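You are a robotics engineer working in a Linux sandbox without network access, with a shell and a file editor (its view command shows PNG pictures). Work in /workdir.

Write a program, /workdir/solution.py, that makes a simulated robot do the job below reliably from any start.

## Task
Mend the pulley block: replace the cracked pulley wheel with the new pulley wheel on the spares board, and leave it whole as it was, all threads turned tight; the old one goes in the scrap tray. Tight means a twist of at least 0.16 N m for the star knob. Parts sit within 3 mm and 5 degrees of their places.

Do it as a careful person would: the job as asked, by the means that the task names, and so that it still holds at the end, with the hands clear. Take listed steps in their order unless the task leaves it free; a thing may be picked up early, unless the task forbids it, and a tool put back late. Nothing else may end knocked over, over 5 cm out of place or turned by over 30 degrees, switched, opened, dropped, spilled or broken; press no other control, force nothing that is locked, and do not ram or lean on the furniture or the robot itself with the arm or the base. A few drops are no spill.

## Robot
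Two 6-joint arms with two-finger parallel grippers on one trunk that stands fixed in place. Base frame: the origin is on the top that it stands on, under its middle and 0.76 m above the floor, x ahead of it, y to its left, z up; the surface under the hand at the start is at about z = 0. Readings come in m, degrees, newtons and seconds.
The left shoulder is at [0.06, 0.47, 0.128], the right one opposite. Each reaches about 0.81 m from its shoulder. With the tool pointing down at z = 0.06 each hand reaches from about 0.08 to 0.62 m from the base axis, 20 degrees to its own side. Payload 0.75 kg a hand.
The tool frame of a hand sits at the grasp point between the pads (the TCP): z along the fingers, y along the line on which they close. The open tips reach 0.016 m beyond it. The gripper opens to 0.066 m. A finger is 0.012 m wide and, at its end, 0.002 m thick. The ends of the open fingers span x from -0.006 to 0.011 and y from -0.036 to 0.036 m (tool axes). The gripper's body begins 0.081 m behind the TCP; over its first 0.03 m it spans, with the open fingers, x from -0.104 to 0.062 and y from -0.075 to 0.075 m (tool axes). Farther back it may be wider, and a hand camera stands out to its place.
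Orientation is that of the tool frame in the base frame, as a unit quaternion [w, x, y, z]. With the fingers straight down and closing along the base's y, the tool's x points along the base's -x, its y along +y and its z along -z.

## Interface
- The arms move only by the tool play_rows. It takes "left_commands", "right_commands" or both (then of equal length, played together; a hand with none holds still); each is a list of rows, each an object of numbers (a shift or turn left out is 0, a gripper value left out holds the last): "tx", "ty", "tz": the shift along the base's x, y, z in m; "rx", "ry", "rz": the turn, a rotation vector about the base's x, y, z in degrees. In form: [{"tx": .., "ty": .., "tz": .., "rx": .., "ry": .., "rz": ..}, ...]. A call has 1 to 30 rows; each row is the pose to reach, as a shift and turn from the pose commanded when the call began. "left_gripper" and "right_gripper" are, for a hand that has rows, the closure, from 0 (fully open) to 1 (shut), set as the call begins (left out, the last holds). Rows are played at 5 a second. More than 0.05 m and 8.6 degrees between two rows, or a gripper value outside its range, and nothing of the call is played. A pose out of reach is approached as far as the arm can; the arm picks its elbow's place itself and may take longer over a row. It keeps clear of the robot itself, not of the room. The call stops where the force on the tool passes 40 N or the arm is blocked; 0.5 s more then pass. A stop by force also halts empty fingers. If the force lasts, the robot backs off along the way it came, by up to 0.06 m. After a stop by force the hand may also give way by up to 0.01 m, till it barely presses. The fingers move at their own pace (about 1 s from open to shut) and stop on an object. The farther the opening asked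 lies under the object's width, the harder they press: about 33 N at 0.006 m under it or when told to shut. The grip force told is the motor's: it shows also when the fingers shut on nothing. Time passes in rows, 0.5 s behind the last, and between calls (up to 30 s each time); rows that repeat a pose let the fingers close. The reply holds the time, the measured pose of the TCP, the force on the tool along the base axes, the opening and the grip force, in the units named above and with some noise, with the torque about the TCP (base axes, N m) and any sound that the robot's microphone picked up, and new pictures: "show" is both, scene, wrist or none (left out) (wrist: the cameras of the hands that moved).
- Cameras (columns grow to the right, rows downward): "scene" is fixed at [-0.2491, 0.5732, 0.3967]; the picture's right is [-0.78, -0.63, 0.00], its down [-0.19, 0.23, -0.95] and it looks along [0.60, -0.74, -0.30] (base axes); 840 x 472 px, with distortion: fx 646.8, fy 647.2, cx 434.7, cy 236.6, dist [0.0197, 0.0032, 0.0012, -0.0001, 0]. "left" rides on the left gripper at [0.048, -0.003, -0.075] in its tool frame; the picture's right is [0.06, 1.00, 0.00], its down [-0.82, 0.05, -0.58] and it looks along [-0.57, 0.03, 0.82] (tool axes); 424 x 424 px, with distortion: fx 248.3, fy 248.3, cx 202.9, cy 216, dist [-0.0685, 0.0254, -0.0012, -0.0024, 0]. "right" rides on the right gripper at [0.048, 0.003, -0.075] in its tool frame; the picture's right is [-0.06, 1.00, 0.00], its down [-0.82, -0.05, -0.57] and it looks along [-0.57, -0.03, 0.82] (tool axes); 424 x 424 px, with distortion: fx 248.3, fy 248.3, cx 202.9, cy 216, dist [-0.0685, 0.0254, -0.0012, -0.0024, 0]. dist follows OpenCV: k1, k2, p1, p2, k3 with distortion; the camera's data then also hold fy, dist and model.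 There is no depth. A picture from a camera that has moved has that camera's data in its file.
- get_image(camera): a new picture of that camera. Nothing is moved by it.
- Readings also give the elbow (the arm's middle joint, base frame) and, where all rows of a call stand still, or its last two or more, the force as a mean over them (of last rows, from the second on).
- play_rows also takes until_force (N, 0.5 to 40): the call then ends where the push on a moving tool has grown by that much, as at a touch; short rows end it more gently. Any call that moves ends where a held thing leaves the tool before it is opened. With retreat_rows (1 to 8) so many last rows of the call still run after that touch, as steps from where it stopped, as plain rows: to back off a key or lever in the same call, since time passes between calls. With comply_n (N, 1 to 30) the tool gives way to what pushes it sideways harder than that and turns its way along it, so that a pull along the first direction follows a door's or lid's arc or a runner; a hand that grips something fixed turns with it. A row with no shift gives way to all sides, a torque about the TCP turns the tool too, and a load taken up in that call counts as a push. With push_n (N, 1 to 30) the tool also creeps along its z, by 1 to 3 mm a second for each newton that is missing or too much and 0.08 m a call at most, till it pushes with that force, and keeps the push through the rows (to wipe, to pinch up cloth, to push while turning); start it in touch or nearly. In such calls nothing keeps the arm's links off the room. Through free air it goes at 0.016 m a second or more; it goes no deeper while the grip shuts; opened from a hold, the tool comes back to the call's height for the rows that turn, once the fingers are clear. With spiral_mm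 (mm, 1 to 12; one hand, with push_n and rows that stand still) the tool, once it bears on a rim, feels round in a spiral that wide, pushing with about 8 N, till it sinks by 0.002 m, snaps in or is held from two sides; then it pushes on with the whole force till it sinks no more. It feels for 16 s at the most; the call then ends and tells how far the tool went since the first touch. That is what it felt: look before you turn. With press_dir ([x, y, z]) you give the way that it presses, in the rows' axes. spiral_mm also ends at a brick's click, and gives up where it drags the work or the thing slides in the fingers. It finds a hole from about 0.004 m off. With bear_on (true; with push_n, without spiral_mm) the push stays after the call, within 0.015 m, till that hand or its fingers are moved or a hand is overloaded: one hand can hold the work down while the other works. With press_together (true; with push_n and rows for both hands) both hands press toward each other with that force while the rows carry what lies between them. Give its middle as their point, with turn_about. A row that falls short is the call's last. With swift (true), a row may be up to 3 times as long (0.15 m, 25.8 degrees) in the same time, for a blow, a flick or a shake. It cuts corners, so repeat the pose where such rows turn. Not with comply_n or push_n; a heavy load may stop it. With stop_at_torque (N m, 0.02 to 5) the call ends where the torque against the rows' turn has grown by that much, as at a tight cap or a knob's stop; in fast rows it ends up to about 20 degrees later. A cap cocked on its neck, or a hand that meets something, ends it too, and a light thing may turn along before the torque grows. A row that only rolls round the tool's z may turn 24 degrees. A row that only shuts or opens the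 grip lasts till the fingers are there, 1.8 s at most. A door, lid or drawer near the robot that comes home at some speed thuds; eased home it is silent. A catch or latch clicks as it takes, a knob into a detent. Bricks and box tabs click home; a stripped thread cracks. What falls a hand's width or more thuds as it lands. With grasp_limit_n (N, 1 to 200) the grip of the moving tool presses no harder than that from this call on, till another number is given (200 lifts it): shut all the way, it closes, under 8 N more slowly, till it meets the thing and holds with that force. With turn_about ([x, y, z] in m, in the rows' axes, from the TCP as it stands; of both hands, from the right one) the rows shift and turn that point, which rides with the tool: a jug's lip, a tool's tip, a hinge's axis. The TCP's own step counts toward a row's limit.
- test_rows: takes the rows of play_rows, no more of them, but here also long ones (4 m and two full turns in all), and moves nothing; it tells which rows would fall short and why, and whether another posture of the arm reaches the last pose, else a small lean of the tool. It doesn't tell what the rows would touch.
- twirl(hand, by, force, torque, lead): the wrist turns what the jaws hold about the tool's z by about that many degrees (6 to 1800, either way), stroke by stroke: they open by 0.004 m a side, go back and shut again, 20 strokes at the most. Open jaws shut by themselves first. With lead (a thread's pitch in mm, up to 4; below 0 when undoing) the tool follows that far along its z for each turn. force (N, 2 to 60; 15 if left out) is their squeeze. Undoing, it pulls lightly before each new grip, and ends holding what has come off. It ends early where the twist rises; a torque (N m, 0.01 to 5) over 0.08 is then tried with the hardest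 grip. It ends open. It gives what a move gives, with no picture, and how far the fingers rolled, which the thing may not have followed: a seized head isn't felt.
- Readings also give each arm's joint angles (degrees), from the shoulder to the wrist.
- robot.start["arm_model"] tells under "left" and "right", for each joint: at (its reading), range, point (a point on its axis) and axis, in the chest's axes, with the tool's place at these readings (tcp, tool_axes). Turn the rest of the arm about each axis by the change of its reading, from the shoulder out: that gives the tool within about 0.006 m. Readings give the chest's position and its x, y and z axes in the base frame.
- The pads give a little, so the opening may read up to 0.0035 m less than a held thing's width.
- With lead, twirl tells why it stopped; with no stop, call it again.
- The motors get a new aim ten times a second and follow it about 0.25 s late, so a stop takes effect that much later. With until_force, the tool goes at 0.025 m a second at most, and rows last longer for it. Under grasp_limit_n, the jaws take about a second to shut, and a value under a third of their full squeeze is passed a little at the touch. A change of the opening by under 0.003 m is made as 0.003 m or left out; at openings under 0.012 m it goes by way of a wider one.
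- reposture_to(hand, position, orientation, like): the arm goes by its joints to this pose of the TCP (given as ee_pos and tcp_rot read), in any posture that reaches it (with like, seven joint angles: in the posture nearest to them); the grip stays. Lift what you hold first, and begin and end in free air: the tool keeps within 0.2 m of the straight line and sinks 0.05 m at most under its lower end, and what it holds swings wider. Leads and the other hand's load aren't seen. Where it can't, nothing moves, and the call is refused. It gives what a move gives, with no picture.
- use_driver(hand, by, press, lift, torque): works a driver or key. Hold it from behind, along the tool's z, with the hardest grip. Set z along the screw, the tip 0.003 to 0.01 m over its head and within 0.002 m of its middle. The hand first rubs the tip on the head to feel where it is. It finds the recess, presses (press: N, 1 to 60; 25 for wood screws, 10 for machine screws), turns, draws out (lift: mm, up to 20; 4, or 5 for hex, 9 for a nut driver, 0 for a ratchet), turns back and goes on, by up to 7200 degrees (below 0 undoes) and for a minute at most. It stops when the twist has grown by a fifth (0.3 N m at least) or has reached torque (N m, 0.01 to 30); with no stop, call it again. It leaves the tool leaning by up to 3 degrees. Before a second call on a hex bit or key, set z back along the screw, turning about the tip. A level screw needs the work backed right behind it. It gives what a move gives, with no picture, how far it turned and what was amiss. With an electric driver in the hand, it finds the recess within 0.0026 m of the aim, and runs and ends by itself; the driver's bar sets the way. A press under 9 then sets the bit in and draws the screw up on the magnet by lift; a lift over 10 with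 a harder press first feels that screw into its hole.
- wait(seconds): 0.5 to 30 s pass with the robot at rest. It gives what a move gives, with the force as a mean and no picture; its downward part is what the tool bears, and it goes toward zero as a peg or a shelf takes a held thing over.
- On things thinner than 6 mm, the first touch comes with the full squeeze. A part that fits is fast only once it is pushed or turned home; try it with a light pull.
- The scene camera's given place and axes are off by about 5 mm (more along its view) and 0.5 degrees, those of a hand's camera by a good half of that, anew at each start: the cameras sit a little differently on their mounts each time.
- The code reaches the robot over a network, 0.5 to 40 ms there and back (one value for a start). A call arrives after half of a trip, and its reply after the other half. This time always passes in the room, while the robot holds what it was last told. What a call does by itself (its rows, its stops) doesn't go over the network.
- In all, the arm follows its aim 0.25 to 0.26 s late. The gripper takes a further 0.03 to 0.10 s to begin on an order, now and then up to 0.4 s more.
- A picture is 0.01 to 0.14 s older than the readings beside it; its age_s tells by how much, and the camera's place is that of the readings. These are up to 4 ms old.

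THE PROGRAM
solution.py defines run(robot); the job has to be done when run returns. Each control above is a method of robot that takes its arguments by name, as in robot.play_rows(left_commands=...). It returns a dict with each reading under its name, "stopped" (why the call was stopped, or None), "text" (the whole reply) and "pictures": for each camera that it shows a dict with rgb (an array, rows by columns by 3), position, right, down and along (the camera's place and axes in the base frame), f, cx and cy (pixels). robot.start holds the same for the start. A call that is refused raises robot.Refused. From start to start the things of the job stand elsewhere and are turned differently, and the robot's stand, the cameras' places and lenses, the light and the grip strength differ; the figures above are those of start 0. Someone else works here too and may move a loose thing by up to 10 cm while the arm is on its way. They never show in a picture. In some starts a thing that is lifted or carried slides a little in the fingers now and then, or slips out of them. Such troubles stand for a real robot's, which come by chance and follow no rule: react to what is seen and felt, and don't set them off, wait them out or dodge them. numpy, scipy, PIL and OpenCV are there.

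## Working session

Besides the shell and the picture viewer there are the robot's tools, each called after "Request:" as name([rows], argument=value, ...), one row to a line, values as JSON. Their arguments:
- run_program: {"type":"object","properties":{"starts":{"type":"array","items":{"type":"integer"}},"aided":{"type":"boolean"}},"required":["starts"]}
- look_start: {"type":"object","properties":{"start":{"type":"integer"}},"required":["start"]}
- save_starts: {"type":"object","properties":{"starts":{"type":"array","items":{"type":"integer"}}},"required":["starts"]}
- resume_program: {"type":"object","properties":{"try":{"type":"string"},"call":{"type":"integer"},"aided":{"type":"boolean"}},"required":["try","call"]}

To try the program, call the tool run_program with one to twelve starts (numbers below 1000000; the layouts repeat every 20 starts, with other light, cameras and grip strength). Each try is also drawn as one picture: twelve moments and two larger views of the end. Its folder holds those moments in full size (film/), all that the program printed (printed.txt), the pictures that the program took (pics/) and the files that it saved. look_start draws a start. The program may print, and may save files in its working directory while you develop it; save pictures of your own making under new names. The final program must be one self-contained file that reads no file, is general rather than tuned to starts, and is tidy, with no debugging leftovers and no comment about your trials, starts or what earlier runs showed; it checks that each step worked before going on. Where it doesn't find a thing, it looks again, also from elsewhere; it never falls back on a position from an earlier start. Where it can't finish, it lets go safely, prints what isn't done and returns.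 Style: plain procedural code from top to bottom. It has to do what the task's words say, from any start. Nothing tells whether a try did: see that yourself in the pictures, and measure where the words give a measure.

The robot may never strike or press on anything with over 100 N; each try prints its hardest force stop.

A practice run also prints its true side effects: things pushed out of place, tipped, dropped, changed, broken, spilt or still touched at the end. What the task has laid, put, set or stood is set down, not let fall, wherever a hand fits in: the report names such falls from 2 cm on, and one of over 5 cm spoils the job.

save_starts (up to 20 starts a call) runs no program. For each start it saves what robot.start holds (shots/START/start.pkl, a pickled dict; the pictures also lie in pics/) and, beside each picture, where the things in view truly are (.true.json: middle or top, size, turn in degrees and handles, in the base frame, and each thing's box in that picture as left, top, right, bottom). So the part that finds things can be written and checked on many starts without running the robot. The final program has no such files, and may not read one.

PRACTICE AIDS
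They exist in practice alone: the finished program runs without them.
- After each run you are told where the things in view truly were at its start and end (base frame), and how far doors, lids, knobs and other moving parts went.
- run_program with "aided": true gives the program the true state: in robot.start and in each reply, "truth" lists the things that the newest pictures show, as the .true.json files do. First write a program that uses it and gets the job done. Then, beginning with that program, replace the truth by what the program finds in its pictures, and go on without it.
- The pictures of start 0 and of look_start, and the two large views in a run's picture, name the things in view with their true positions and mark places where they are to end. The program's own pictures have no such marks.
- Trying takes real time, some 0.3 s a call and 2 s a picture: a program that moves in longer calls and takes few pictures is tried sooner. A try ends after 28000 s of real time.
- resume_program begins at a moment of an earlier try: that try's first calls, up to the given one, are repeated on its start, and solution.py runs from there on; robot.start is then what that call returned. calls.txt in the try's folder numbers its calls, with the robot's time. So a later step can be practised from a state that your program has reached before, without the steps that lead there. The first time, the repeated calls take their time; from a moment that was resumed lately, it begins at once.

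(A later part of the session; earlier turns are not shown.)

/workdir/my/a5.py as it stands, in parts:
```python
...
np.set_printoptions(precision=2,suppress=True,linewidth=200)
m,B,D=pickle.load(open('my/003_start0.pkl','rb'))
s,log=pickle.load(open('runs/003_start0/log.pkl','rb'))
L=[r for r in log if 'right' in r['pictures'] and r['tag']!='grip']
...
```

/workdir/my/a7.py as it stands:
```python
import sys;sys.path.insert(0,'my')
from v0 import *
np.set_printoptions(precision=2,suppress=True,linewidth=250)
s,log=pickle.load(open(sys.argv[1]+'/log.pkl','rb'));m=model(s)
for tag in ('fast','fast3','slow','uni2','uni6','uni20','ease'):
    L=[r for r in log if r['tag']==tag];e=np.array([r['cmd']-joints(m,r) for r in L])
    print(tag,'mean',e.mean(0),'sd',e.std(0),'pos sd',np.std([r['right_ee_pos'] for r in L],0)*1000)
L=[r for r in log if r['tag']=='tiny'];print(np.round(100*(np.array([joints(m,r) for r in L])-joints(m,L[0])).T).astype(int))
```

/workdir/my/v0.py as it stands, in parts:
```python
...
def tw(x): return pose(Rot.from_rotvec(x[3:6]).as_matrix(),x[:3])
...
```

Request:
run_program(starts=[2], aided=true)

```text
start 2: the program ran to its end; ended at 294 s after 154 calls; force stops 0; side effects: none; picture: runs/005_start2/film.png
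truly, at the start (base frame, m): pulley bracket middle [0.19, -0.08, 0.038], turned -93.0 degrees; pulley wheel middle [0.193, -0.03, 0.031], turned -93.0 degrees; nylon washer middle [0.193, -0.03, 0.062], turned -93.0 degrees; brass spacer middle [0.188, -0.13, 0.046], turned -93.0 degrees; pulley wheel middle [0.299, -0.332, 0.018], turned 107.0 degrees; nylon washer middle [0.188, -0.13, 0.062], turned -93.0 degrees; cover plate middle [0.19, -0.08, 0.054], turned -93.0 degrees; star knob middle [0.193, -0.03, 0.079], turned -93.0 degrees; star knob middle [0.188, -0.13, 0.079], turned -93.0 degrees; cracked pulley wheel middle [0.188, -0.13, 0.031], turned -93.0 degrees; scrap top [0.2, 0.132, 0.004], turned -101.0 degrees; pulley block leaflet middle [0.506, -0.012, 0.133], turned -110.0 degrees; scrap tray middle [0.2, 0.132, 0.016], turned -101.0 degrees; spares board middle [0.319, -0.392, 0.011], turned -75.0 degrees
truly, at the end (base frame, m): pulley bracket middle [0.19, -0.08, 0.038], turned -93.0 degrees; pulley wheel middle [0.193, -0.03, 0.031], turned -93.0 degrees; nylon washer middle [0.193, -0.03, 0.062], turned -93.0 degrees; brass spacer middle [0.188, -0.13, 0.046], turned -93.0 degrees; pulley wheel middle [0.299, -0.332, 0.018], turned 107.0 degrees; nylon washer middle [0.188, -0.13, 0.062], turned -93.0 degrees; cover plate middle [0.19, -0.08, 0.054], turned -93.0 degrees; star knob middle [0.193, -0.03, 0.079], turned -93.0 degrees; star knob middle [0.188, -0.13, 0.079], turned -93.0 degrees; cracked pulley wheel middle [0.188, -0.13, 0.031], turned -93.0 degrees; scrap top [0.2, 0.132, 0.004], turned -101.0 degrees; scrap tray middle [0.2, 0.132, 0.016], turned -101.0 degrees; pulley block leaflet middle [0.506, -0.012, 0.133], turned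 -110.0 degrees; tee shirt middle [0.486, 0.36, 0.022], its own corners (two of the hem, then the upper outer ends) [[0.741, 0.246, 0.003], [0.741, 0.408, 0.009], [0.396, 0.455, 0.035], [0.385, 0.253, 0.046]], the middle of its top edge [0.265, 0.364, 0.008], 34% lying open; spares board middle [0.319, -0.392, 0.011], turned -75.0 degrees; shorts middle [0.489, 0.559, 0.01], its own corners (two of the hem, then the upper outer ends) [[0.227, 0.656, 0.002], [0.277, 0.425, 0.002], [0.742, 0.488, 0.014], [0.687, 0.686, 0.002]], the middle of its top edge [0.722, 0.569, 0.006], 49% lying open
```

```bash
cd /workdir && python3 my/a7.py runs/005_start2
```

```text
fast mean [ 0.47 -1.01  0.06 -0.8  -0.63  0.7 ] sd [0.06 0.17 0.15 0.04 0.14 0.07] pos sd [0.34 0.56 1.03]
fast3 mean [ 0.5  -0.84  0.1  -0.83 -0.55  0.67] sd [0.08 0.1  0.14 0.06 0.11 0.08] pos sd [0.39 0.79 0.71]
slow mean [ 0.48 -0.83  0.09 -0.84 -0.55  0.67] sd [0.04 0.19 0.16 0.12 0.09 0.13] pos sd [0.41 0.61 0.7 ]
uni2 mean [ 0.69  0.21 -0.35 -0.76 -0.38  0.84] sd [0.14 0.1  0.18 0.1  0.15 0.18] pos sd [0.51 0.72 0.6 ]
uni6 mean [ 0.66  0.21 -0.41 -0.79 -0.31  0.91] sd [0.08 0.1  0.12 0.06 0.2  0.18] pos sd [0.44 0.44 0.47]
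uni20 mean [ 0.62  0.13 -0.32 -0.63 -0.32  0.84] sd [0.11 0.11 0.19 0.13 0.26 0.14] pos sd [0.39 0.33 0.35]
ease mean [ 0.65  0.22 -0.4  -0.74 -0.25  0.96] sd [0.09 0.15 0.17 0.11 0.23 0.14] pos sd [0.27 0.3  0.49]
[[   0   -3   -1    2    4   11   21   25   32   41   42   52   49   49   52   54   57   71   84   93   88   98   95   97   97  105  113  113  122  124  125  133  144  144  144  144  142  147  159  164]
 [   0   34   38   42   48   51   53   54   54   55   57   71   90   91   86   85   98  101  101  104  103  111  148  151  155  163  166  166  166  167  169  172  174  210  218  222  215  218  229  232]
 [   0  -23  -30  -29  -43  -50  -48  -51  -50  -53  -57  -60  -66  -70  -66  -67  -83  -84  -91  -91  -92 -101 -125 -129 -136 -141 -147 -156 -158 -154 -158 -160 -169 -193 -204 -211 -207 -212 -219 -225]
 [   0   33   33   33   33   33   33   44   45   45   45   48   80   80   77   88   94   95   95   95  106   95  137  137  137  137  137  137  137  161  161  161  161  192  192  192  200  200  207  208]
 [   0   63   67   62   70   73   69   68   68   68   70   70   85   87   77   75  101  100  105  102  101  105  152  153  156  153  156  165  167  154  156  155  161  212  215  218  206  209  226  229]
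 [   0   -9   -7   -4   -2  -12   -1   50   56   65   66   76   66   67   70   70   71   86   98  107  100   96   87   88   88   96   96   97  114  152  153  160  172  175  175  176  164  168  180  184]]
```

```bash
cd /workdir && mkdir -p src
cat > src/a_geom.py <<'EOF'
import types

import cv2
import numpy as np
from scipy.optimize import least_squares
from scipy.spatial.transform import Rotation

MM = 0.001
UP = np.array([0.0, 0.0, 1.0])
JOINTS = [0, 1, 3, 4, 5, 6]

# The block, in its own frame: x runs through both studs, z up from the bench.
BASE_HALF = (0.115, 0.045)
BASE_TOP = 0.014
BASE_CORNER = 0.0126
BASE_HOLES = (0.1012, 0.028, 0.0045)
STUD_X = 0.05
STUD_TOP = 0.076
STUD_RADIUS = 0.004

S = types.SimpleNamespace()  # what the program knows at the moment


class Trouble(Exception):
    """A step did not work and cannot be repeated."""


# ---------------------------------------------------------------- geometry

def pose(rot=None, pos=(0, 0, 0)):
    out = np.eye(4)
    if rot is not None:
        out[:3, :3] = rot
    out[:3, 3] = pos
    return out


def turn(vector):
    return cv2.Rodrigues(np.asarray(vector, float))[0]


def yaw(degrees):
    return turn(UP * np.radians(degrees))


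def twist(six):
    return pose(turn(six[3:]), six[:3])


def inv(a):
    return pose(a[:3, :3].T, -a[:3, :3].T @ a[:3, 3])


def apply(a, points):
    return np.asarray(points) @ a[:3, :3].T + a[:3, 3]


def shifted(a, by):
    return pose(a[:3, :3], a[:3, 3] + by)


def gap(a, b):
    """Shift and turn (base axes) that take pose b to pose a."""
    return np.r_[a[:3, 3] - b[:3, 3], Rotation.from_matrix(a[:3, :3] @ b[:3, :3].T).as_rotvec()]


def norm(v):
    return float(np.linalg.norm(v))


def heading(v):
    return float(np.degrees(np.arctan2(v[1], v[0])))


def wrapped(angle, period=360.0):
    return (angle + period / 2) % period - period / 2


def tilt(a):
    return float(np.degrees(np.arccos(np.clip(a[2, 2], -1, 1))))


def pointing_down(head, lean=0.0):
    """Fingers down, camera facing the given heading; lean swings the fingertips that way."""
    return yaw(head) @ turn([0, -np.radians(lean), 0]) @ np.diag([-1.0, 1.0, -1.0])


def ring(radius, z, x=0.0, y=0.0, count=24):
    a = np.linspace(0, 2 * np.pi, count, endpoint=False)
    return np.c_[x + radius * np.cos(a), y + radius * np.sin(a), np.full(count, z)]


# ---------------------------------------------------------------- the arm's model

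def read_arm_model(start):
    model = start["arm_model"]["right"]
    chest = np.array(start["chest position"])
    axes = np.array(model["axis"])[JOINTS]
    S.axes = axes / np.linalg.norm(axes, axis=1)[:, None]
    S.points = np.array(model["point"])[JOINTS] + chest
    S.at = np.array(model["at"])[JOINTS]
    S.limits = np.array(model["range"])[JOINTS]
    S.tool = pose(Rotation.from_matrix(np.array(model["tool_axes"]).T).as_matrix(), model["tcp"] + chest)


def chain(q):
    """Tool pose, joint axes and points on them at the joint angles q."""
    total, axes, points = np.eye(4), [], []
    for axis, point, angle in zip(S.axes, S.points, np.radians(q - S.at)):
        axes.append(total[:3, :3] @ axis)
        points.append(apply(total, point))
        rot = turn(axis * angle)
        total = total @ pose(rot, point - rot @ point)
    return total @ S.tool, np.array(axes), np.array(points)


def solve_joints(target, q):
    q = np.array(q, float)
    for _ in range(60):
        tool, axes, points = chain(q)
        jac = np.r_[np.cross(axes, tool[:3, 3] - points).T, axes.T]
        step = np.linalg.solve(jac.T @ jac + 1e-6 * np.eye(6), jac.T @ gap(target, tool))
        size = np.abs(step).max()
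        q += np.degrees(step) * min(1.0, 0.3 / (size + 1e-12))
        if size < 1e-6:
            break
    return q


def read_pose(reply):
    w, x, y, z = reply["right_tcp_rot"]
    return pose(Rotation.from_quat([x, y, z, w]).as_matrix(), reply["right_ee_pos"])


def read_joints(reply):
    return solve_joints(read_pose(reply), np.array(reply["right_joint angles"])[JOINTS])


def levers(q):
    """The lever on which the hand's weight bends each joint, in metres."""
    tool, axes, points = chain(q)
    return np.einsum("ij,ij->i", np.cross(apply(tool, [0.01, 0, -0.12]) - points, -UP), axes)


def joint_errors(lever, cal):
    """True joint angles less the read ones: a zero error and a bend under load."""
    return cal[:6] + cal[6:12] * lever


def true_pose(q):
    return chain(q + joint_errors(levers(q), S.cal))[0]


def joints_for(target, near):
    q = solve_joints(target, near)
    return q - joint_errors(levers(q), S.cal)


def camera_mount(cal):
    return S.nominal_mount @ twist(np.r_[cal[12:15] * MM, np.radians(cal[15:18])])


# ---------------------------------------------------------------- pictures

def project(pic, points):
    """Pixels of points given in the camera's frame."""
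    z = np.maximum(points[..., 2], 1e-3)
    x, y = points[..., 0] / z, points[..., 1] / z
    k1, k2, p1, p2, k3 = pic["dist"]
    r = np.minimum(x * x + y * y, 2.5)
    g = 1 + r * (k1 + r * (k2 + r * k3))
    return np.stack([pic["f"] * (x * g + 2 * p1 * x * y + p2 * (r + 2 * x * x)) + pic["cx"],
                     pic["fy"] * (y * g + p1 * (r + 2 * y * y) + 2 * p2 * x * y) + pic["cy"]], -1)


def rays(pic, pixels):
    matrix = np.array([[pic["f"], 0, pic["cx"]], [0, pic["fy"], pic["cy"]], [0, 0, 1]])
    flat = cv2.undistortPoints(np.asarray(pixels, float).reshape(-1, 1, 2), matrix, np.array(pic["dist"]))
    return np.c_[flat[:, 0], np.ones(len(flat))]


def on_plane(pic, camera, pixels, z):
    ray = rays(pic, pixels) @ camera[:3, :3].T
    return camera[:3, 3] + ray * ((z - camera[2, 3]) / np.minimum(ray[:, 2], -1e-3))[:, None]


def sample(image, pixels, fill=None):
    maps = np.clip(pixels, -99, 9999).astype(np.float32).reshape(len(pixels), -1, 2)
    border = cv2.BORDER_REPLICATE if fill is None else cv2.BORDER_CONSTANT
    out = cv2.remap(image, maps, None, cv2.INTER_LINEAR, borderMode=border, borderValue=fill or 0)
    return out.reshape(pixels.shape[:-1] + image.shape[2:])


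def paint(mask, pic, points):
    """Marks the outline of a convex body, given by points in the camera's frame."""
    points = points[points[:, 2] > 0.005]
    if len(points) > 2:
        pixels = np.clip(project(pic, points), -3000, 3000)
        cv2.fillConvexPoly(mask, cv2.convexHull(np.round(pixels).astype(np.int32)), 1)
EOF
cat > my/a8.py <<'EOF'
import sys;sys.path.insert(0,'my')
from v0 import *
exec(open('src/a_geom.py').read())
np.set_printoptions(precision=1,suppress=True,linewidth=200)
out=[]
for run,xx in (('003_start0',[-1.1,1.2,0.1,-.02,-.03,-.05]),('003_start4',[2.5,1.4,2.8,-.23,.25,.07])):
    m,B,D=pickle.load(open('my/'+run+'.pkl','rb'))
    X0=pose(Rot.from_matrix(np.array([x['X'][:3,:3] for x in D])).mean().as_matrix(),[.048,.003,-.076])
    X=X0@tw(np.array(xx)*np.r_[[1e-3]*3,[np.pi/180]*3]);print(X[:3,3]*1000)
    im=np.percentile([x['pic']['rgb'][...,0] for x in D[-30:]],85,axis=0).astype('f4');pic=D[0]['pic']
    out.append(im)
    th=(np.median(im[100:150,100:300])+np.median(im[200:215,20:60]))/2
    big=cv2.resize(im,None,fx=4,fy=4,interpolation=cv2.INTER_LINEAR)
    cs,_=cv2.findContours((big<th).astype('u1'),cv2.RETR_EXTERNAL,cv2.CHAIN_APPROX_NONE)
    for c in sorted(cs,key=len)[-2:]:
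        p=cv2.approxPolyDP(c,3,True)[:,0]/4-.375;p=p[(p[:,1]<330)&(abs(p[:,0]-208)<190)]
        r=rays(pic,p)@X[:3,:3].T;y=.03305*np.sign(p[:,0].mean()-208)
        P=X[:3,3]+r*((y-X[1,3])/r[:,1])[:,None]
        print(np.c_[p,P*1000].round(1).tolist())
cv2.imwrite('my/z.png',np.hstack(out)*1.4)
EOF
python3 my/a8.py
```

```text
[ 47.    1.8 -76.6]
[[121.9, 164.1, 9.2, -33.1, 16.2], [71.1, 229.6, 11.4, -33.1, -29.0], [72.4, 229.9, 11.0, -33.1, -28.6], [20.6, 298.9, 11.9, -33.1, -49.9], [127.9, 186.6, -1.2, -33.1, 16.4], [123.6, 167.4, 7.3, -33.1, 17.2]]
[[288.9, 155.4, 9.6, 33.1, 15.0], [285.4, 174.6, 0.8, 33.1, 16.0], [285.9, 179.6, -0.7, 33.1, 14.5], [315.6, 250.6, -6.3, 33.0, -21.8], [397.6, 275.6, 13.5, 33.0, -49.3], [347.6, 220.1, 12.3, 33.1, -31.6], [349.1, 219.4, 12.9, 33.1, -32.1], [297.1, 155.9, 12.8, 33.1, 6.2]]
[ 45.1   5.3 -74.5]
[[106.1, 164.4, 9.5, -33.1, 12.5], [93.9, 166.9, 13.0, -33.1, 2.5], [53.6, 229.6, 10.1, -33.1, -27.8], [54.9, 229.9, 9.8, -33.1, -27.5], [90.4, 249.9, -6.3, -33.1, -17.5], [112.4, 189.6, -0.8, -33.1, 11.4], [112.4, 183.9, 0.9, -33.1, 13.0]]
[[282.1, 154.4, 9.3, 33.1, 13.1], [278.6, 178.4, -1.0, 33.1, 13.7], [303.4, 240.1, -5.5, 33.1, -18.4], [347.1, 228.1, 12.8, 33.0, -35.8], [349.6, 228.6, 13.3, 33.1, -36.6], [285.9, 153.9, 11.1, 33.1, 8.9]][ WARN:0@0.618] global loadsave.cpp:1063 imwrite_ Unsupported depth image for selected encoder is fallbacked to CV_8U.
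```

```bash
cd /workdir && cat > my/a9.py <<'EOF'
import sys;sys.path.insert(0,'my')
from v0 import *
exec(open('src/a_geom.py').read())
np.set_printoptions(precision=1,suppress=True,linewidth=200)
m,B,D=pickle.load(open('my/003_start0.pkl','rb'))
X0=pose(Rot.from_matrix(np.array([x['X'][:3,:3] for x in D])).mean().as_matrix(),[.047,.0018,-.0764])
X=X0
im=np.percentile([x['pic']['rgb'][...,0] for x in D[-30:]],85,axis=0).astype('f4');pic=D[0]['pic']
def sub(v):
    d=np.abs(v[2:]-v[:-2]);j=d[1:-1].argmax()+1;return j+1+.5*(d[j-1]-d[j+1])/(d[j-1]-2*d[j]+d[j+1])
def bp(p,ax,val):
    r=rays(pic,[p])[0]@X[:3,:3].T;return (X[:3,3]+r*(val-X[ax,3])/r[ax])*1000
for c in (118,110,90,60,30,294,300,320,350,380): print('upper',c,bp((c,140+sub(im[140:205,c])),0,.0100))
for r in (168,174,180,184,192,200,215,235,260,290):
    print('inner',r,bp((70+sub(im[r,70:140]),r),1,-.03305),bp((275+sub(im[r-8,275:340]),r-8),1,.03305))
s,log=pickle.load(open('runs/003_start0/log.pkl','rb'))
g=[r for r in log if r['tag']=='grip']
F=np.array([[.009,0,.016],[-.001,0,.016],[.009,.002,.016],[-.001,.002,.016],[-.0065,0,-.021],[.0115,0,-.021],[.011,.0195,-.021],[-.0065,.0195,-.021],[-.013,0,-.07],[.013,0,-.07],[.013,.05,-.035],[.013,.04,-.07]])
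ims=[]
for r in (g[0],g[3],g[5]):
    p=r['pictures']['right'];a=p['rgb'][...,::-1].copy()
    for sd in (1,-1):
        mk=np.zeros((424,424),'u1');paint(mk,p,apply(inv(X),(F+[0,r['right_finger_gap']/2,0])*[1,sd,1]))
        cv2.drawContours(a,cv2.findContours(mk,0,1)[0],-1,(0,255,0))
    ims.append(a)
cv2.imwrite('my/z.png',np.hstack(ims))
EOF
python3 my/a9.py
```

```text
upper 118 [ 10.  -33.7  14.1]
upper 110 [ 10.  -36.4  12.3]
upper 90 [ 10.  -42.6   7.6]
upper 60 [ 10.  -51.    0.9]
upper 30 [ 10.  -58.7  -5.2]
upper 294 [10.  34.6 13.9]
upper 300 [10.  36.5 12.4]
upper 320 [10.  42.3  7.7]
upper 350 [10.  50.3  1.2]
upper 380 [10.  57.3 -4.8]
inner 168 [  7.1 -33.1  17.4] [ 7.5 33.1 15.5]
inner 174 [  4.5 -33.1  17.2] [ 4.8 33.1 15.7]
inner 180 [  1.7 -33.1  17.2] [ 2.1 33.1 15.9]
inner 184 [ -0.2 -33.1  17.3] [ 0.2 33.1 16.1]
inner 192 [ -1.7 -33.1  13. ] [-1.1 33.1 11.6]
inner 200 [ -2.5 -33.1   8. ] [-1.9 33.1  6.5]
inner 215 [ -3.9 -33.1  -0.5] [-3.3 33.1 -2. ]
inner 235 [ -5.7 -33.1 -10.1] [ -4.9  33.1 -11.7]
inner 260 [ -7.5 -33.1 -20.5] [ -6.6  33.1 -22. ]
inner 290 [ -9.2 -33.1 -30.9] [ -8.3  33.1 -32.2]
```

View /workdir/my/z.png

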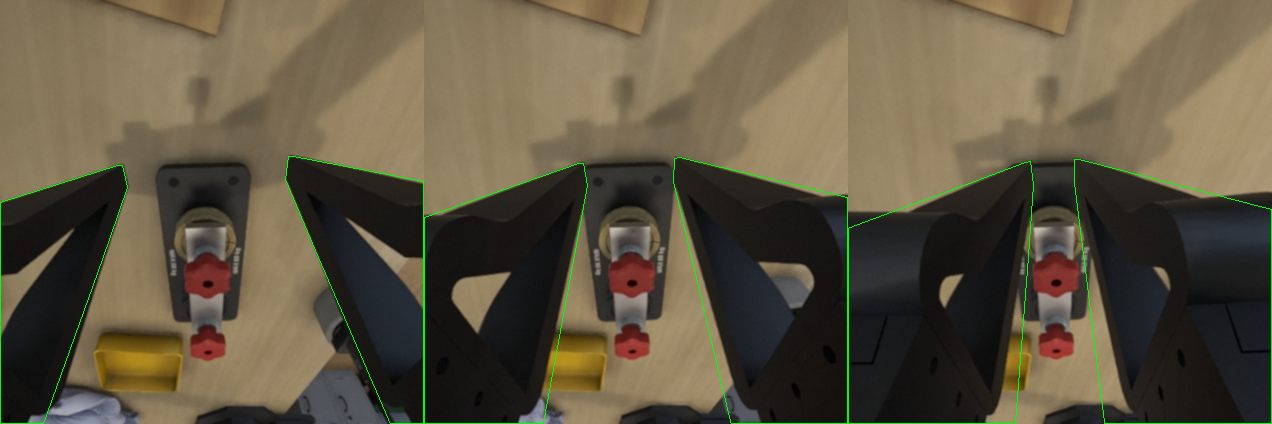

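```bash
cd /workdir && cat > src/b_fit.py <<'EOF'


# One finger in the tool's frame, with y counted outward from its pad.
FINGER = np.array([[9, 0, 16], [-1, 0, 16], [9, 2, 16], [-1, 2, 16], [-7, 0, -21], [11.5, 0, -21], [11, 20, -21],
                   [-7, 20, -21], [-13, 1, -70], [13, 1, -70], [13, 50, -35], [13, 40, -70]]) * MM
FINGER_SLIDE = np.array([[x, y, z] for x in (-12, 15) for y in (22, 75) for z in (-36, -60)]) * MM


def hidden(pic, bodies=()):
    """Mask of what the fingers and the given bodies (points in the camera's frame) cover."""
    mask = np.zeros(pic["rgb"].shape[:2], np.uint8)
    from_tool = inv(camera_mount(S.cal))
    for side in (1, -1):
        for shape in (FINGER, FINGER_SLIDE):
            paint(mask, pic, apply(from_tool, (shape + [0, pic["opening"] / 2, 0]) * [1, side, 1]))
    for body in bodies:
        paint(mask, pic, body)
    mask[[0, -1]] = 1
    mask[:, [0, -1]] = 1
    return cv2.dilate(mask, np.ones((5, 5), np.uint8))


def edge_line(a, b, count, outward):
    """A straight piece of outline: rows of point, direction and the side that is brighter."""
    a, b = np.array(a, float), np.array(b, float)
    points = a + np.linspace(0, 1, count)[:, None] * (b - a)
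    return np.c_[points, np.tile(np.r_[(b - a) / norm(b - a), outward], (count, 1))]


def edge_ring(radius, z, x=0.0, y=0.0, count=24, sign=1):
    out = ring(1.0, 0.0, count=count)
    return np.c_[ring(radius, z, x, y, count), np.cross(UP, out), sign * out]


def measure_edges(pic, image, seen, outline, reach, contrast, mask):
    """Looks across the projected outline for the steepest rise of the image."""
    pixels = project(pic, apply(seen, outline[:, :3]))
    along = project(pic, apply(seen, outline[:, :3] + 1e-4 * outline[:, 3:6])) - pixels
    across = project(pic, apply(seen, outline[:, :3] + 1e-4 * outline[:, 6:9])) - pixels
    normal = np.c_[along[:, 1], -along[:, 0]] / (np.linalg.norm(along, axis=1)[:, None] + 1e-12)
    normal *= np.where((normal * across).sum(1) < 0, -1, 1)[:, None]
    steps = np.arange(-reach - 1, reach + 1.01, 0.25)
    lines = pixels[:, None] + steps[None, :, None] * normal[:, None]
    profile = sample(image, lines)
    rise = profile[:, 6:] - profile[:, :-6]
    if rise.ndim == 3:
        rise = np.linalg.norm(rise, axis=2)
    rise[sample(mask, lines[:, 3:-3], fill=1) > 0] = 0
    steps, rows = steps[3:-3], np.arange(len(outline))
    best = (rise * (1 - 0.3 * (steps / (reach + 1)) ** 2)).argmax(1)
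    best = np.clip(best, 1, len(steps) - 2)
    before, peak, after = rise[rows, best - 1], rise[rows, best], rise[rows, best + 1]
    offset = steps[best] + 0.125 * np.clip((before - after) / np.minimum(before - 2 * peak + after, -1e-6), -4, 4)
    visible = sample(mask, pixels, fill=1) == 0
    found = visible & (peak > contrast) & (np.minimum(before, after) > 0) & (np.abs(offset) < reach)
    return pixels + offset[:, None] * normal, normal, visible, found


def fit_outline(pic, image, guess, outline_of, mask_of, spread, reaches, contrast):
    """Fits a thing's pose in the camera's frame to the edges in the picture.

    outline_of takes the camera's place in the thing's frame, mask_of the pose; spread says how far
    (mm and degrees, in the thing's axes) the pose may be off the guess.
    """
    spread = np.r_[np.array(spread[:3]) * MM, np.radians(spread[3:])]
    six = np.zeros(6)
    for reach in reaches:
        seen = guess @ twist(six)
        outline = outline_of(inv(seen)[:3, 3])
        goal, normal, visible, found = measure_edges(pic, image, seen, outline, reach, contrast, mask_of(seen))
        points, goal, normal = outline[found, :3], goal[found], normal[found]

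        def misfit(x):
            return ((project(pic, apply(guess @ twist(x), points)) - goal) * normal).sum(1)

        for _ in range(4):
            miss = misfit(six)
            jac = np.stack([(misfit(six + 1e-6 * e) - miss) / 1e-6 for e in np.eye(6)], 1)
            scale = max(0.4, reach / 4)
            weight = 1 / (1 + (miss / scale) ** 2) / (2 * scale) ** 2
            info = (jac * weight[:, None]).T @ jac
            six -= np.linalg.solve(info + np.diag(spread ** -2), jac.T @ (weight * miss) + six / spread ** 2)
    good = int((np.abs(misfit(six)) < 0.8).sum())
    return types.SimpleNamespace(seen=guess @ twist(six), six=six, info=info, good=good,
                                 share=good / max(1, visible.sum()), edges=goal)


def channel(pic, weights):
    return cv2.GaussianBlur(pic["rgb"].astype(np.float32) @ np.float32(weights), (0, 0), 0.6)
EOF
cat > src/c_move.py <<'EOF'


# ---------------------------------------------------------------- moving

JAW = 0.066
PRELOAD = np.array([0.5, 0.5, 0.8, 0.7, 0.8, 0.7])  # run-up of each joint before a fine stop, degrees


def note(reply):
    S.reply = reply
    S.q = read_joints(reply)
    return reply


def hand():
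    return true_pose(S.q)


def opening():
    return S.reply["right_finger_gap"]


def row_of(six):
    return dict(zip(("tx", "ty", "tz", "rx", "ry", "rz"), map(float, np.r_[six[:3], np.degrees(six[3:])])))


def aim_for(q, sides):
    """The pose to command so that the joints, held back by friction on these sides, stop at q."""
    tool = chain(q + S.friction * sides)[0]
    return pose(tool[:3, :3] @ turn(S.bias[3:]), tool[:3, 3] + S.bias[:3])


def learn_bias(gain):
    tool = chain(S.q + S.friction * S.sides)[0]
    seen = np.r_[S.aim[:3, 3] - tool[:3, 3], Rotation.from_matrix(tool[:3, :3].T @ S.aim[:3, :3]).as_rotvec()]
    S.bias += gain * (seen - S.bias)


def restart_aim():
    """After a call that set its own aim, the aim is taken to lie where the hand stands."""
    S.sides = np.zeros(6)
    S.goal = S.q.copy()
    S.aim = aim_for(S.q, S.sides)


def play(path, free=True, **options):
    """Plays a path of joint angles. Returns False if the robot stopped it."""
    aims = []
    for q in path:
        S.sides = np.clip(S.sides + (q - S.goal) / 0.08, -1, 1)
        S.goal = q
        aims.append(aim_for(q, S.sides))
    while aims:
        batch, aims = aims[:30], aims[30:]
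        note(S.robot.play_rows(right_commands=[row_of(gap(a, S.aim)) for a in batch], **options))
        S.aim = batch[-1]
        if S.reply["stopped"]:
            restart_aim()
            return False
    if free:
        learn_bias(0.7)
    return True


def line(start, target, step=0.025, ease=True):
    """Joint angles along a straight way from the joint angles start to a true pose."""
    first = true_pose(start)
    way = gap(target, first)
    roll = joints_near(target, start)[5] - start[5]
    swing = np.radians(wrapped(heading(-target[:3, 0]) - heading(-first[:3, 0])))
    swing += 2 * np.pi * np.round((np.radians(heading(target[:2, 3] - S.points[0, :2]) - heading(
        first[:2, 3] - S.points[0, :2]) - roll) - swing) / (2 * np.pi))
    rest = Rotation.from_matrix(turn(-swing * UP) @ target[:3, :3] @ first[:3, :3].T).as_rotvec()
    count = int(np.ceil(max(norm(way[:3]) / step, np.degrees(np.hypot(swing, norm(rest))) / 5.5, 1)))
    shares = list(np.arange(1, count + 1) / count)
    if ease and norm(way[:3]) / count > 0.004:
        shares = [0.4 / count] + shares[:-1] + [1 - 0.4 / count, 1 - 0.1 / count, 1]
    path, q = [], start
    for share in shares:
        q = joints_for(pose(turn(share * swing * UP) @ turn(share * rest) @ first[:3, :3],
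                            first[:3, 3] + share * way[:3]), q)
        path.append(q)
    return path


def joints_near(target, near):
    """Joint angles for a true pose, with the wrist's roll inside its range."""
    seed = np.array(near, float)
    seed[0] = heading(target[:2, 3] - S.points[0, :2])
    seed[5] = wrapped(seed[0] - heading(-target[:3, 0]))
    return joints_for(target, seed)


def move(*targets, step=0.025, free=True, **options):
    path = [S.goal]
    for target in targets:
        path += line(path[-1], target, step)
    return play(path[1:] + [path[-1]], free, **options)


def settle(target, within=0.5 * MM, tries=5):
    """Stops at a pose as closely as the joints allow, with each joint ready to go on downward."""
    if norm(gap(target, true_pose(S.goal))[:3]) > 0.004:
        move(shifted(target, 0.004 * UP))
    for attempt in range(tries):
        q = joints_near(target, S.goal)
        lower = joints_for(shifted(target, -0.01 * UP), q) - q
        run_up = PRELOAD * np.array([1, np.sign(lower[1]), np.sign(lower[2]), -1, np.sign(lower[4]), 1])
        play([q - run_up * k for k in (1, 1, 0.7, 0.45, 0.25, 0.1, 0, 0)])
        miss = gap(target, hand())
        if max(norm(miss[:2]), abs(miss[2]) / 2) < within * (1 + 0.2 * attempt) and norm(miss[3:]) < 0.012:
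            break
    return miss


def grip(width, **options):
    """Sets the opening; 0 shuts the fingers."""
    note(S.robot.play_rows(right_commands=[{}] * 3, right_gripper=float(np.clip(1 - width / JAW, 0, 1)), **options))


def measure_friction():
    """Rocks all joints to and fro to learn how far each trails its command."""
    middle, swing = S.goal.copy(), np.array([2.0, 2.5, -2.5, -2.0, 2.5, 2.0])
    lags = []
    for side in (1, -1, 1, -1, 1):
        play([middle + swing * side * k for k in (-0.3, 0.3, 0.7, 0.9, 1, 1)], free=False)
        lags.append(side * np.sign(swing) * (S.goal - S.q))
    S.friction = np.clip(S.friction + np.mean(lags[1:], axis=0), 0.05, 2.0)
    learn_bias(1.0)


def clear_left_arm():
    """The left arm is not needed: it goes to its own side."""
    way = np.array([0.3, 0.42, 0.28]) - S.reply["left_ee_pos"]
    if way[1] > 0:
        count = int(norm(way) / 0.03) + 2
        note(S.robot.play_rows(left_commands=[row_of(np.r_[way * (k + 1) / count, 0, 0, 0]) for k in range(count)]))


def look():
    """A picture from the hand, with the joint angles and the opening that go with it."""
    note(S.robot.play_rows(right_commands=[{}], show="wrist"))
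    return dict(S.reply["pictures"]["right"], q=S.q.copy(), opening=opening())


def camera_of(pic):
    return true_pose(pic["q"]) @ camera_mount(S.cal)


def start_up(robot):
    S.robot = robot
    read_arm_model(robot.start)
    note(robot.start)
    pic = robot.start["pictures"]["right"]
    axes = Rotation.from_matrix(np.c_[pic["right"], pic["down"], pic["along"]]).as_matrix()
    S.nominal_mount = inv(read_pose(robot.start)) @ pose(axes, pic["position"])
    S.cal = np.zeros(18)
    S.friction = np.array([0.17, 1.0, 0.45, 0.12, 0.25, 0.18])
    S.bias = np.zeros(6)
    S.views, S.finger_view, S.block = [], None, None
    S.parts, S.held = {}, None
    restart_aim()
EOF
cat > src/d_block.py <<'EOF'


# ---------------------------------------------------------------- the block and the calibration

CAL_SPREAD = np.array([1.5, 1, 1, 3, 3, 3, 0.01, 1.5, 1.5, 5, 5, 0.01, 3, 3, 3, 0.35, 0.35, 0.35])


def base_outline(eye):
    """The base's silhouette and its four screw holes; the bench is the brighter side."""
    length, width = np.array(BASE_HALF) - BASE_CORNER
    pieces = []
    for s in (1, -1):
        pieces.append(edge_line([-length, s * BASE_HALF[1], 0], [length, s * BASE_HALF[1], 0], 44, [0, s, 0]))
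        pieces.append(edge_line([s * BASE_HALF[0], -width, 0], [s * BASE_HALF[0], width, 0], 18, [s, 0, 0]))
        for t in (1, -1):
            corner = edge_ring(BASE_CORNER, 0, s * length, t * width, 20)
            pieces.append(corner[(s * corner[:, 6] > 0.1) & (t * corner[:, 7] > 0.1)])
    edge = np.concatenate(pieces)
    edge[:, 2] = np.where(((eye - edge[:, :3]) * edge[:, 6:]).sum(1) > 0, 0, BASE_TOP)
    x, y, radius = BASE_HOLES
    return np.concatenate([edge] + [edge_ring(radius, BASE_TOP, s * x, t * y, 12) for s in (1, -1) for t in (1, -1)])


def cylinder(radius, low, high, x=0.0):
    return np.r_[ring(radius, low, x), ring(radius, high, x)]


def box(half_x, half_y, low, high):
    return np.array([[x, y, z] for x in (-half_x, half_x) for y in (-half_y, half_y) for z in (low, high)])


def fit_block(pic, guess, reaches=(6, 4, 2.5, 2), knobs=False):
    """The block's pose in the camera's frame."""
    bodies = [cylinder(0.029, 0.02, 0.042, x) for x in (STUD_X, -STUD_X)]
    bodies += [cylinder(0.021, 0.06, 0.093, x) for x in (STUD_X, -STUD_X)] + [box(0.081, 0.018, 0.05, 0.058)]

    def mask_of(seen):
        return hidden(pic, [apply(seen, body) for body in bodies])

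    return fit_outline(pic, channel(pic, [1, 0, 0]), guess, base_outline, mask_of, [20, 20, 8, 4, 4, 6], reaches, 4)


def block_at(x, y, head):
    return pose(yaw(head), [x, y, 0])


def add_view(pic, fit):
    """Keeps a sighting of the block for the calibration."""
    cover = np.linalg.inv(fit.info + np.diag([1e2] * 3 + [1.0] * 3)) + np.diag([(0.2 * MM) ** 2] * 3 + [0.001 ** 2] * 3)
    S.views.append((pic["q"], levers(pic["q"]), fit.seen, np.linalg.cholesky(np.linalg.inv(cover)).T))


def calibrate():
    """Fits the arm's errors, the camera's mount and the block's place to all sightings."""
    def own_gap(expected, seen):
        return gap(inv(seen) @ expected, np.eye(4))

    def misfit(x):
        cal, block = x[:18] * CAL_SPREAD, block_at(x[18] / 100, x[19] / 100, x[20])
        mount, out = camera_mount(cal), [x[:18]]
        for q, lever, seen, weight in S.views:
            miss = weight @ own_gap(inv(chain(q + joint_errors(lever, cal))[0] @ mount) @ block, seen)
            out.append(miss / (1 + miss @ miss / 25) ** 0.25)
        if S.finger_view is not None:
            out.append(own_gap(inv(mount), S.finger_view)[:3] / (0.3 * MM))
        return np.concatenate(out)

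    start = np.r_[S.cal / CAL_SPREAD, S.block[:2, 3] * 100, heading(S.block[:3, 0])]
    result = least_squares(misfit, start, method="lm", max_nfev=200, ftol=1e-4)
    S.cal, S.block = result.x[:18] * CAL_SPREAD, block_at(result.x[18] / 100, result.x[19] / 100, result.x[20])
    return result


def fit_fingers(pics):
    """Where the open fingers stand in the camera's view tells how the camera sits on the hand."""
    half = np.mean([pic["opening"] for pic in pics]) / 2
    lines = [([7.5, 0, 16], [0.5, 0, 16], 8, [0, 0, 1]), ([-1.4, 0, 11.8], [-8.7, 0, -32], 16, [-1, 0, 0]),
             ([10, 3.4, 11.8], [10, 25, -5.5], 16, [0, 0.6, 0.8])]
    outline = np.concatenate([edge_line(np.array(a) * MM + [0, half, 0], np.array(b) * MM + [0, half, 0], count, out)
                              for a, b, count, out in lines])
    outline = np.r_[outline, outline * np.tile([1, -1, 1], 3)]
    image = np.percentile([channel(pic, [1, 0, 0]) for pic in pics], 80, axis=0).astype(np.float32)
    nothing = np.zeros(image.shape, np.uint8)
    fit = fit_outline(pics[0], image, inv(camera_mount(S.cal)), lambda eye: outline, lambda seen: nothing,
                      [8, 8, 8, 0.05, 0.05, 0.05], (24, 12, 6, 3, 2), 8)
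    if fit.share > 0.6:
        S.finger_view = fit.seen
    return fit


def redness(pic):
    rgb = cv2.GaussianBlur(pic["rgb"].astype(np.float32), (0, 0), 1.0)
    return (rgb[..., 0] - rgb[..., 1:].max(2)) / (rgb[..., 0] + 25)


def blobs(pic, mask, z, least=20):
    """Middle and width on the plane at height z of each patch of the mask."""
    found = []
    for contour in cv2.findContours(mask.astype(np.uint8), cv2.RETR_EXTERNAL, cv2.CHAIN_APPROX_NONE)[0]:
        if cv2.contourArea(contour) >= least:
            flat = on_plane(pic, camera_of(pic), contour[:, 0], z)[:, :2].astype(np.float32)
            middle, sides, angle = cv2.minAreaRect(flat)
            found.append(types.SimpleNamespace(at=np.r_[middle, z], short=min(sides), long=max(sides), flat=flat,
                                               head=angle + (90 if sides[0] < sides[1] else 0), contour=contour))
    return found


def spot_block(pic):
    """Two red knobs a stud's distance apart with the base's outline under them."""
    knobs = [b for b in blobs(pic, redness(pic) > 0.36, 0.085) if 0.024 < b.short and b.long < 0.07]
    best = None
    for i, a in enumerate(knobs):
        for b in knobs[:i]:
            if abs(norm(a.at - b.at) - 2 * STUD_X) < 0.022:
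                middle = (a.at + b.at) / 2
                outward = heading(middle[:2] - S.points[0, :2])
                head = outward + wrapped(heading(a.at - b.at) - outward, 180)
                guess = inv(camera_of(pic)) @ block_at(middle[0], middle[1], head)
                fit = fit_block(pic, guess, (14, 10, 6, 4, 2.5, 2))
                level = tilt(camera_of(pic) @ fit.seen) < 14
                if level and fit.share > 0.6 and fit.good > 60 and (best is None or fit.good > best.good):
                    best = fit
    return best


def view_pose(point, head, height, lean=0.0):
    """A pose of the hand, that high over the bench, that has the point clear above the fingers in its picture."""
    back = (height + 0.075 - point[2]) * np.tan(np.radians(12 + lean)) - 0.048 + 0.075 * np.sin(np.radians(lean))
    return pose(pointing_down(head, lean), np.r_[point[:2] - back * yaw(head)[:2, 0], height])


def find_block():
    for x, y, head in ((0.26, -0.16, 90), (0.26, -0.28, 90), (0.28, -0.04, 80), (0.3, -0.2, 20), (0.22, -0.36, 60)):
        move(view_pose(np.array([x, y, 0]), head, 0.27))
        pic = look()
        fit = spot_block(pic)
        if fit:
            seen = camera_of(pic) @ fit.seen
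            S.block = block_at(seen[0, 3], seen[1, 3], heading(seen[:3, 0]))
            add_view(pic, fit)
            calibrate()
            return
    raise Trouble("the pulley block was not found")


def survey_block():
    """Looks at the block from many sides, and so learns where the hand truly is."""
    pics = []
    axis = heading(S.block[:3, 0])
    outward = heading(S.block[:2, 3] - S.points[0, :2])
    views = [(axis, 0, 0.2, 0), (axis, -0.03, 0.15, 14), (outward + 65, 0, 0.17, 0), (outward + 120, 0, 0.16, -10),
             (outward + 30, 0, 0.16, -12), (outward - 40, 0, 0.18, 12), (outward - 90, 0, 0.15, 0),
             (outward - 140, 0, 0.17, 0), (outward - 70, 0, 0.23, -8), (axis, 0.06, 0.135, 0), (axis, -0.05, 0.135, 0)]
    for head, along, height, lean in views:
        move(view_pose(apply(S.block, [along, 0, 0.03]), head, height, lean))
        pic = look()
        pics.append(pic)
        fit = fit_block(pic, inv(camera_of(pic)) @ S.block, (14, 9, 6, 4, 2.5, 2))
        if fit.share < 0.65 or fit.good < 50:
            fit = spot_block(pic)
        if fit:
            add_view(pic, fit)
            calibrate()
    if len(S.views) < 7:
        raise Trouble("the pulley block could not be measured")
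    fit_fingers(pics)
    return calibrate(), pics
EOF
cat > my/dev.py <<'EOF'
# dev helpers, exec'd after the program's source
import pickle, glob, time, os, copy
np.set_printoptions(precision=2,suppress=True,linewidth=200)
class Rec:
    def __init__(s,robot): s.r=robot;s.start=robot.start;s.Refused=robot.Refused;s.log=[];s.n=0
    def __getattr__(s,name):
        f=getattr(s.r,name)
        def g(**k):
            r=f(**k);s.n+=1;s.log.append((s.n,name,k,r));return r
        return g
def truth(name,r=None):
    t=(r or S.reply).get('truth',[]);t=t['things'] if isinstance(t,dict) else t
    return [(x['centre'],x['yaw'],x['tilt']) for x in t if x['name']==name]
def checkpoint(tag):
    d={k:v for k,v in vars(S).items() if k!='robot'};d['calls']=S.robot.n
    pickle.dump(d,open('ck_%s.pkl'%tag,'wb'));print('checkpoint',tag,'call',S.robot.n)
def restore(robot,path):
    d=pickle.load(open('/workdir/runs/'+path,'rb'));robot.n=d.pop('calls');vars(S).update(d);S.robot=robot
def st(tag=''):
    h=inv(S.block)@hand();r=S.reply
    print(S.robot.n,tag,'hand',h[:3,3]*1000,'head %.0f'%heading(-h[:3,0]),'z',np.degrees(h[:2,2]),'gap %.1f'%(1000*opening()),r['right_finger_force'],'F',r['right_ft_force'],'M',r['right_moment'],r['stopped'] or '')
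def extra():
    print('   >>',[l for l in S.reply['text'].split('\n') if not l.startswith(('left','right_','chest','time','right joints'))])
def run(robot):
    robot=Rec(robot)
    try: experiment(robot)
    finally: pickle.dump((robot.start,robot.log),open('log.pkl','wb'))
EOF
cat > mk.sh <<'EOF'
#!/bin/sh
# mk.sh EXPERIMENT.py : dev build
cd /workdir; cat src/[a-y]_*.py my/dev.py $1 > solution.py; python3 -m py_compile solution.py
EOF
chmod +x mk.sh; cat > my/e1.py <<'EOF'
def experiment(robot):
    start_up(robot);clear_left_arm();t=time.time()
    find_block();measure_friction();print('friction',S.friction)
    r,pics=survey_block()
    print(len(S.views),'cost',r.cost,'cal',S.cal,'block',S.block[:3,3]*1000,heading(S.block[:3,0]),S.finger_view is not None,time.time()-t)
    print((r.fun[18:-3].reshape(-1,6)**2).sum(1),r.fun[-3:])
    checkpoint('cal')
    T=lambda x,z,h=0:S.block@pose(pointing_down(h),[x,0,z])
    grip(0.05)
    print(settle(T(-.05,.112))*1000);st();look()
    move(T(-.05,.0905),step=.003);st();look()
    checkpoint('knob')
    grip(0);st('grip');look()
    for i in range(5):
        note(robot.twirl(hand='right',by=-360,force=25,lead=-1.25));st('twirl');extra();look();print(truth('star knob'),truth('pulley bracket'))
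EOF
./mk.sh my/e1.py
```

```text
(no output)
```

Request:
run_program(starts=[2], aided=true)

```text
start 2: the program ran to its end; ended at 422 s after 49 calls; force stops 0; side effects: pb knob1 is still touched; picture: runs/006_start2/film.png
truly, at the start (base frame, m): pulley bracket middle [0.19, -0.08, 0.038], turned -93.0 degrees; pulley wheel middle [0.193, -0.03, 0.031], turned -93.0 degrees; nylon washer middle [0.193, -0.03, 0.062], turned -93.0 degrees; brass spacer middle [0.188, -0.13, 0.046], turned -93.0 degrees; pulley wheel middle [0.299, -0.332, 0.018], turned 107.0 degrees; nylon washer middle [0.188, -0.13, 0.062], turned -93.0 degrees; cover plate middle [0.19, -0.08, 0.054], turned -93.0 degrees; star knob middle [0.193, -0.03, 0.079], turned -93.0 degrees; star knob middle [0.188, -0.13, 0.079], turned -93.0 degrees; cracked pulley wheel middle [0.188, -0.13, 0.031], turned -93.0 degrees; scrap top [0.2, 0.132, 0.004], turned -101.0 degrees; pulley block leaflet middle [0.506, -0.012, 0.133], turned -110.0 degrees; scrap tray middle [0.2, 0.132, 0.016], turned -101.0 degrees; spares board middle [0.319, -0.392, 0.011], turned -75.0 degrees
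truly, at the end (base frame, m): pulley bracket middle [0.194, -0.082, 0.038], turned -92.0 degrees; brass spacer middle [0.195, -0.032, 0.046], turned -91.0 degrees; pulley wheel middle [0.195, -0.032, 0.031], turned -91.0 degrees; nylon washer middle [0.196, -0.032, 0.062], turned -84.0 degrees; brass spacer middle [0.193, -0.132, 0.046], turned -91.0 degrees; pulley wheel middle [0.299, -0.332, 0.018], turned 107.0 degrees; nylon washer middle [0.193, -0.132, 0.062], turned -94.0 degrees; cover plate middle [0.194, -0.083, 0.054], turned -91.0 degrees; star knob middle [0.195, -0.032, 0.079], turned -92.0 degrees; star knob middle [0.193, -0.132, 0.082], turned -33.0 degrees; cracked pulley wheel middle [0.193, -0.132, 0.031], turned -91.0 degrees; scrap top [0.2, 0.132, 0.004], turned -101.0 degrees; scrap tray middle [0.2, 0.132, 0.016], turned -101.0 degrees; spares board middle [0.319, -0.392, 0.011], turned -75.0 degrees; pulley block leaflet middle [0.506, -0.012, 0.133], turned -110.0 degrees; tee shirt middle [0.486, 0.36, 0.022], its own corners (two of the hem, then the upper outer ends) [[0.741, 0.246, 0.003], [0.741, 0.408, 0.009], [0.396, 0.455, 0.035], [0.385, 0.253, 0.046]], the middle of its top edge [0.265, 0.364, 0.008], 34% lying open
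friction [0.14 1.04 0.7  0.06 0.44 0.42]
12 cost 17.32627451602494 cal [-0.    0.01 -0.48  0.46 -0.86  3.07 -0.   -0.24 -0.87  0.34  3.91 -0.   -1.44 -2.34 -0.1  -0.05 -0.    0.07] block [195.66 -77.42   0.  ] 87.54958137620906 True 30.10436248779297
[1.47 0.92 2.58 2.22 0.35 0.87 6.91 2.81 3.18 3.82 2.01 1.44] [ 1.23 -0.92  0.65]
checkpoint cal call 30
[ 0.58  0.12  0.17 -0.42 -0.43  2.51]
34  hand [-50.15   0.58 111.83] head -0 z [0.02 0.03] gap 49.9 0.1 F [1.6, 2.4, 5.4] M [-0.22, 0.13, 0.0] 
36  hand [-50.67   0.54  91.4 ] head -0 z [ 0.1  -0.06] gap 49.9 0.1 F [1.1, 2.3, 5.5] M [-0.23, 0.15, -0.05] 
checkpoint knob call 37
38 grip hand [-51.14   0.23  90.16] head -0 z [-0.3  -0.16] gap 34.7 33.0 F [0.6, 0.2, 4.4] M [-0.12, 0.08, 0.01] 
40 twirl hand [-51.24  -0.68  77.23] head 155 z [-1.97 -0.7 ] gap 66.0 0.1 F [1.2, 1.6, 0.5] M [-0.15, -0.03, 0.04] 
   >> ['fingers rolled: -312.0', 'strokes: 5']
[([0.193, -0.03, 0.079], -93.0, 0), ([0.188, -0.13, 0.08], -143.0, 0)] [([0.19, -0.08, 0.038], -93.0, 0)]
42 twirl hand [-48.38   1.11  77.75] head -55 z [-1.78 -0.55] gap 65.8 0.1 F [-3.2, -9.6, -1.7] M [0.29, -0.01, 0.0] the force on the tool changed by as much as was asked; the commanded pose is now the measured one
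   >> ['stopped: the force on the tool changed by as much as was asked; the commanded pose is now the measured one', 'fingers rolled: -2.0', 'strokes: 2']
[([0.192, -0.03, 0.079], -93.0, 0), ([0.187, -0.13, 0.08], -141.0, 0)] [([0.19, -0.08, 0.038], -93.0, 0)]
44 twirl hand [-50.5    1.64  77.32] head 41 z [-2.18 -1.49] gap 65.7 0.1 F [1.3, 1.3, 1.2] M [-0.11, 0.05, -0.02] 
   >> ['fingers rolled: -360.0', 'strokes: 5']
[([0.192, -0.03, 0.079], -93.0, 0), ([0.187, -0.13, 0.082], -146.0, 0)] [([0.19, -0.08, 0.038], -93.0, 0)]
46 twirl hand [-53.56   0.26  79.35] head 126 z [-3.75 -2.49] gap 65.8 0.1 F [-0.2, -3.7, 1.2] M [-0.16, 0.03, -0.05] 
   >> ['fingers rolled: -93.0', 'strokes: 5']
[([0.196, -0.031, 0.079], -91.0, 0), ([0.193, -0.131, 0.082], -51.0, 0)] [([0.194, -0.081, 0.038], -92.0, 0)]
48 twirl hand [-54.91  -0.87  79.91] head 117 z [-5.06 -2.64] gap 31.6 18.4 F [0.6, -2.6, 2.5] M [0.34, -0.08, -0.06] the arm has no room for the strokes
   >> ['fingers rolled: -22.0', 'strokes: 3', 'stopped: the arm has no room for the strokes']
[([0.195, -0.032, 0.079], -92.0, 0), ([0.193, -0.132, 0.082], -33.0, 0)] [([0.194, -0.082, 0.038], -92.0, 0)]
```

```bash
cd /workdir && cat > my/show.py <<'EOF'
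import sys,pickle,cv2,numpy as np
# show.py RUN cols crop(x0,y0,x1,y1|full) scale call...
st,log=pickle.load(open('runs/'+sys.argv[1]+'/log.pkl','rb'))
cols=int(sys.argv[2]);c=[0,0,424,424] if sys.argv[3]=='full' else list(map(int,sys.argv[3].split(',')));sc=float(sys.argv[4])
P={n:r['pictures']['right']['rgb'] for n,_,_,r in log if 'right' in r.get('pictures',{})}
ns=[]
for a in sys.argv[5:]:
    if '-' in a: lo,hi=map(int,a.split('-'));ns+=[n for n in P if lo<=n<=hi]
    else: ns.append(min(P,key=lambda n:abs(n-int(a))))
ims=[]
for n in ns:
    im=cv2.resize(P[n][c[1]:c[3],c[0]:c[2],::-1],None,fx=sc,fy=sc,interpolation=cv2.INTER_CUBIC if sc>1 else cv2.INTER_AREA).copy();cv2.putText(im,str(n),(4,16),0,.55,(0,255,255),1);ims.append(im)
while len(ims)%cols: ims.append(ims[0]*0)
cv2.imwrite('my/z.png',np.vstack([np.hstack(ims[i:i+cols]) for i in range(0,len(ims),cols)]))
EOF
python3 my/show.py 006_start2 3 70,60,350,340 1.3 35 37 39 41 47 49; sed -n '28,50p' runs/006_start2/calls.txt | tr '\n' ';'
```

```text
28 61.0 s play_rows;29 63.6 s play_rows;30 64.3 s play_rows;31 66.0 s play_rows;32 67.5 s play_rows;33 69.7 s play_rows;34 71.8 s play_rows;35 72.5 s play_rows;36 74.8 s play_rows;37 75.5 s play_rows;38 76.9 s play_rows;39 77.6 s play_rows;40 151.1 s twirl;41 151.8 s play_rows;42 209.9 s twirl;43 210.6 s play_rows;44 293.1 s twirl;45 293.8 s play_rows;46 362.9 s twirl;47 363.6 s play_rows;48 421.0 s twirl;49 421.7 s play_rows;
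```

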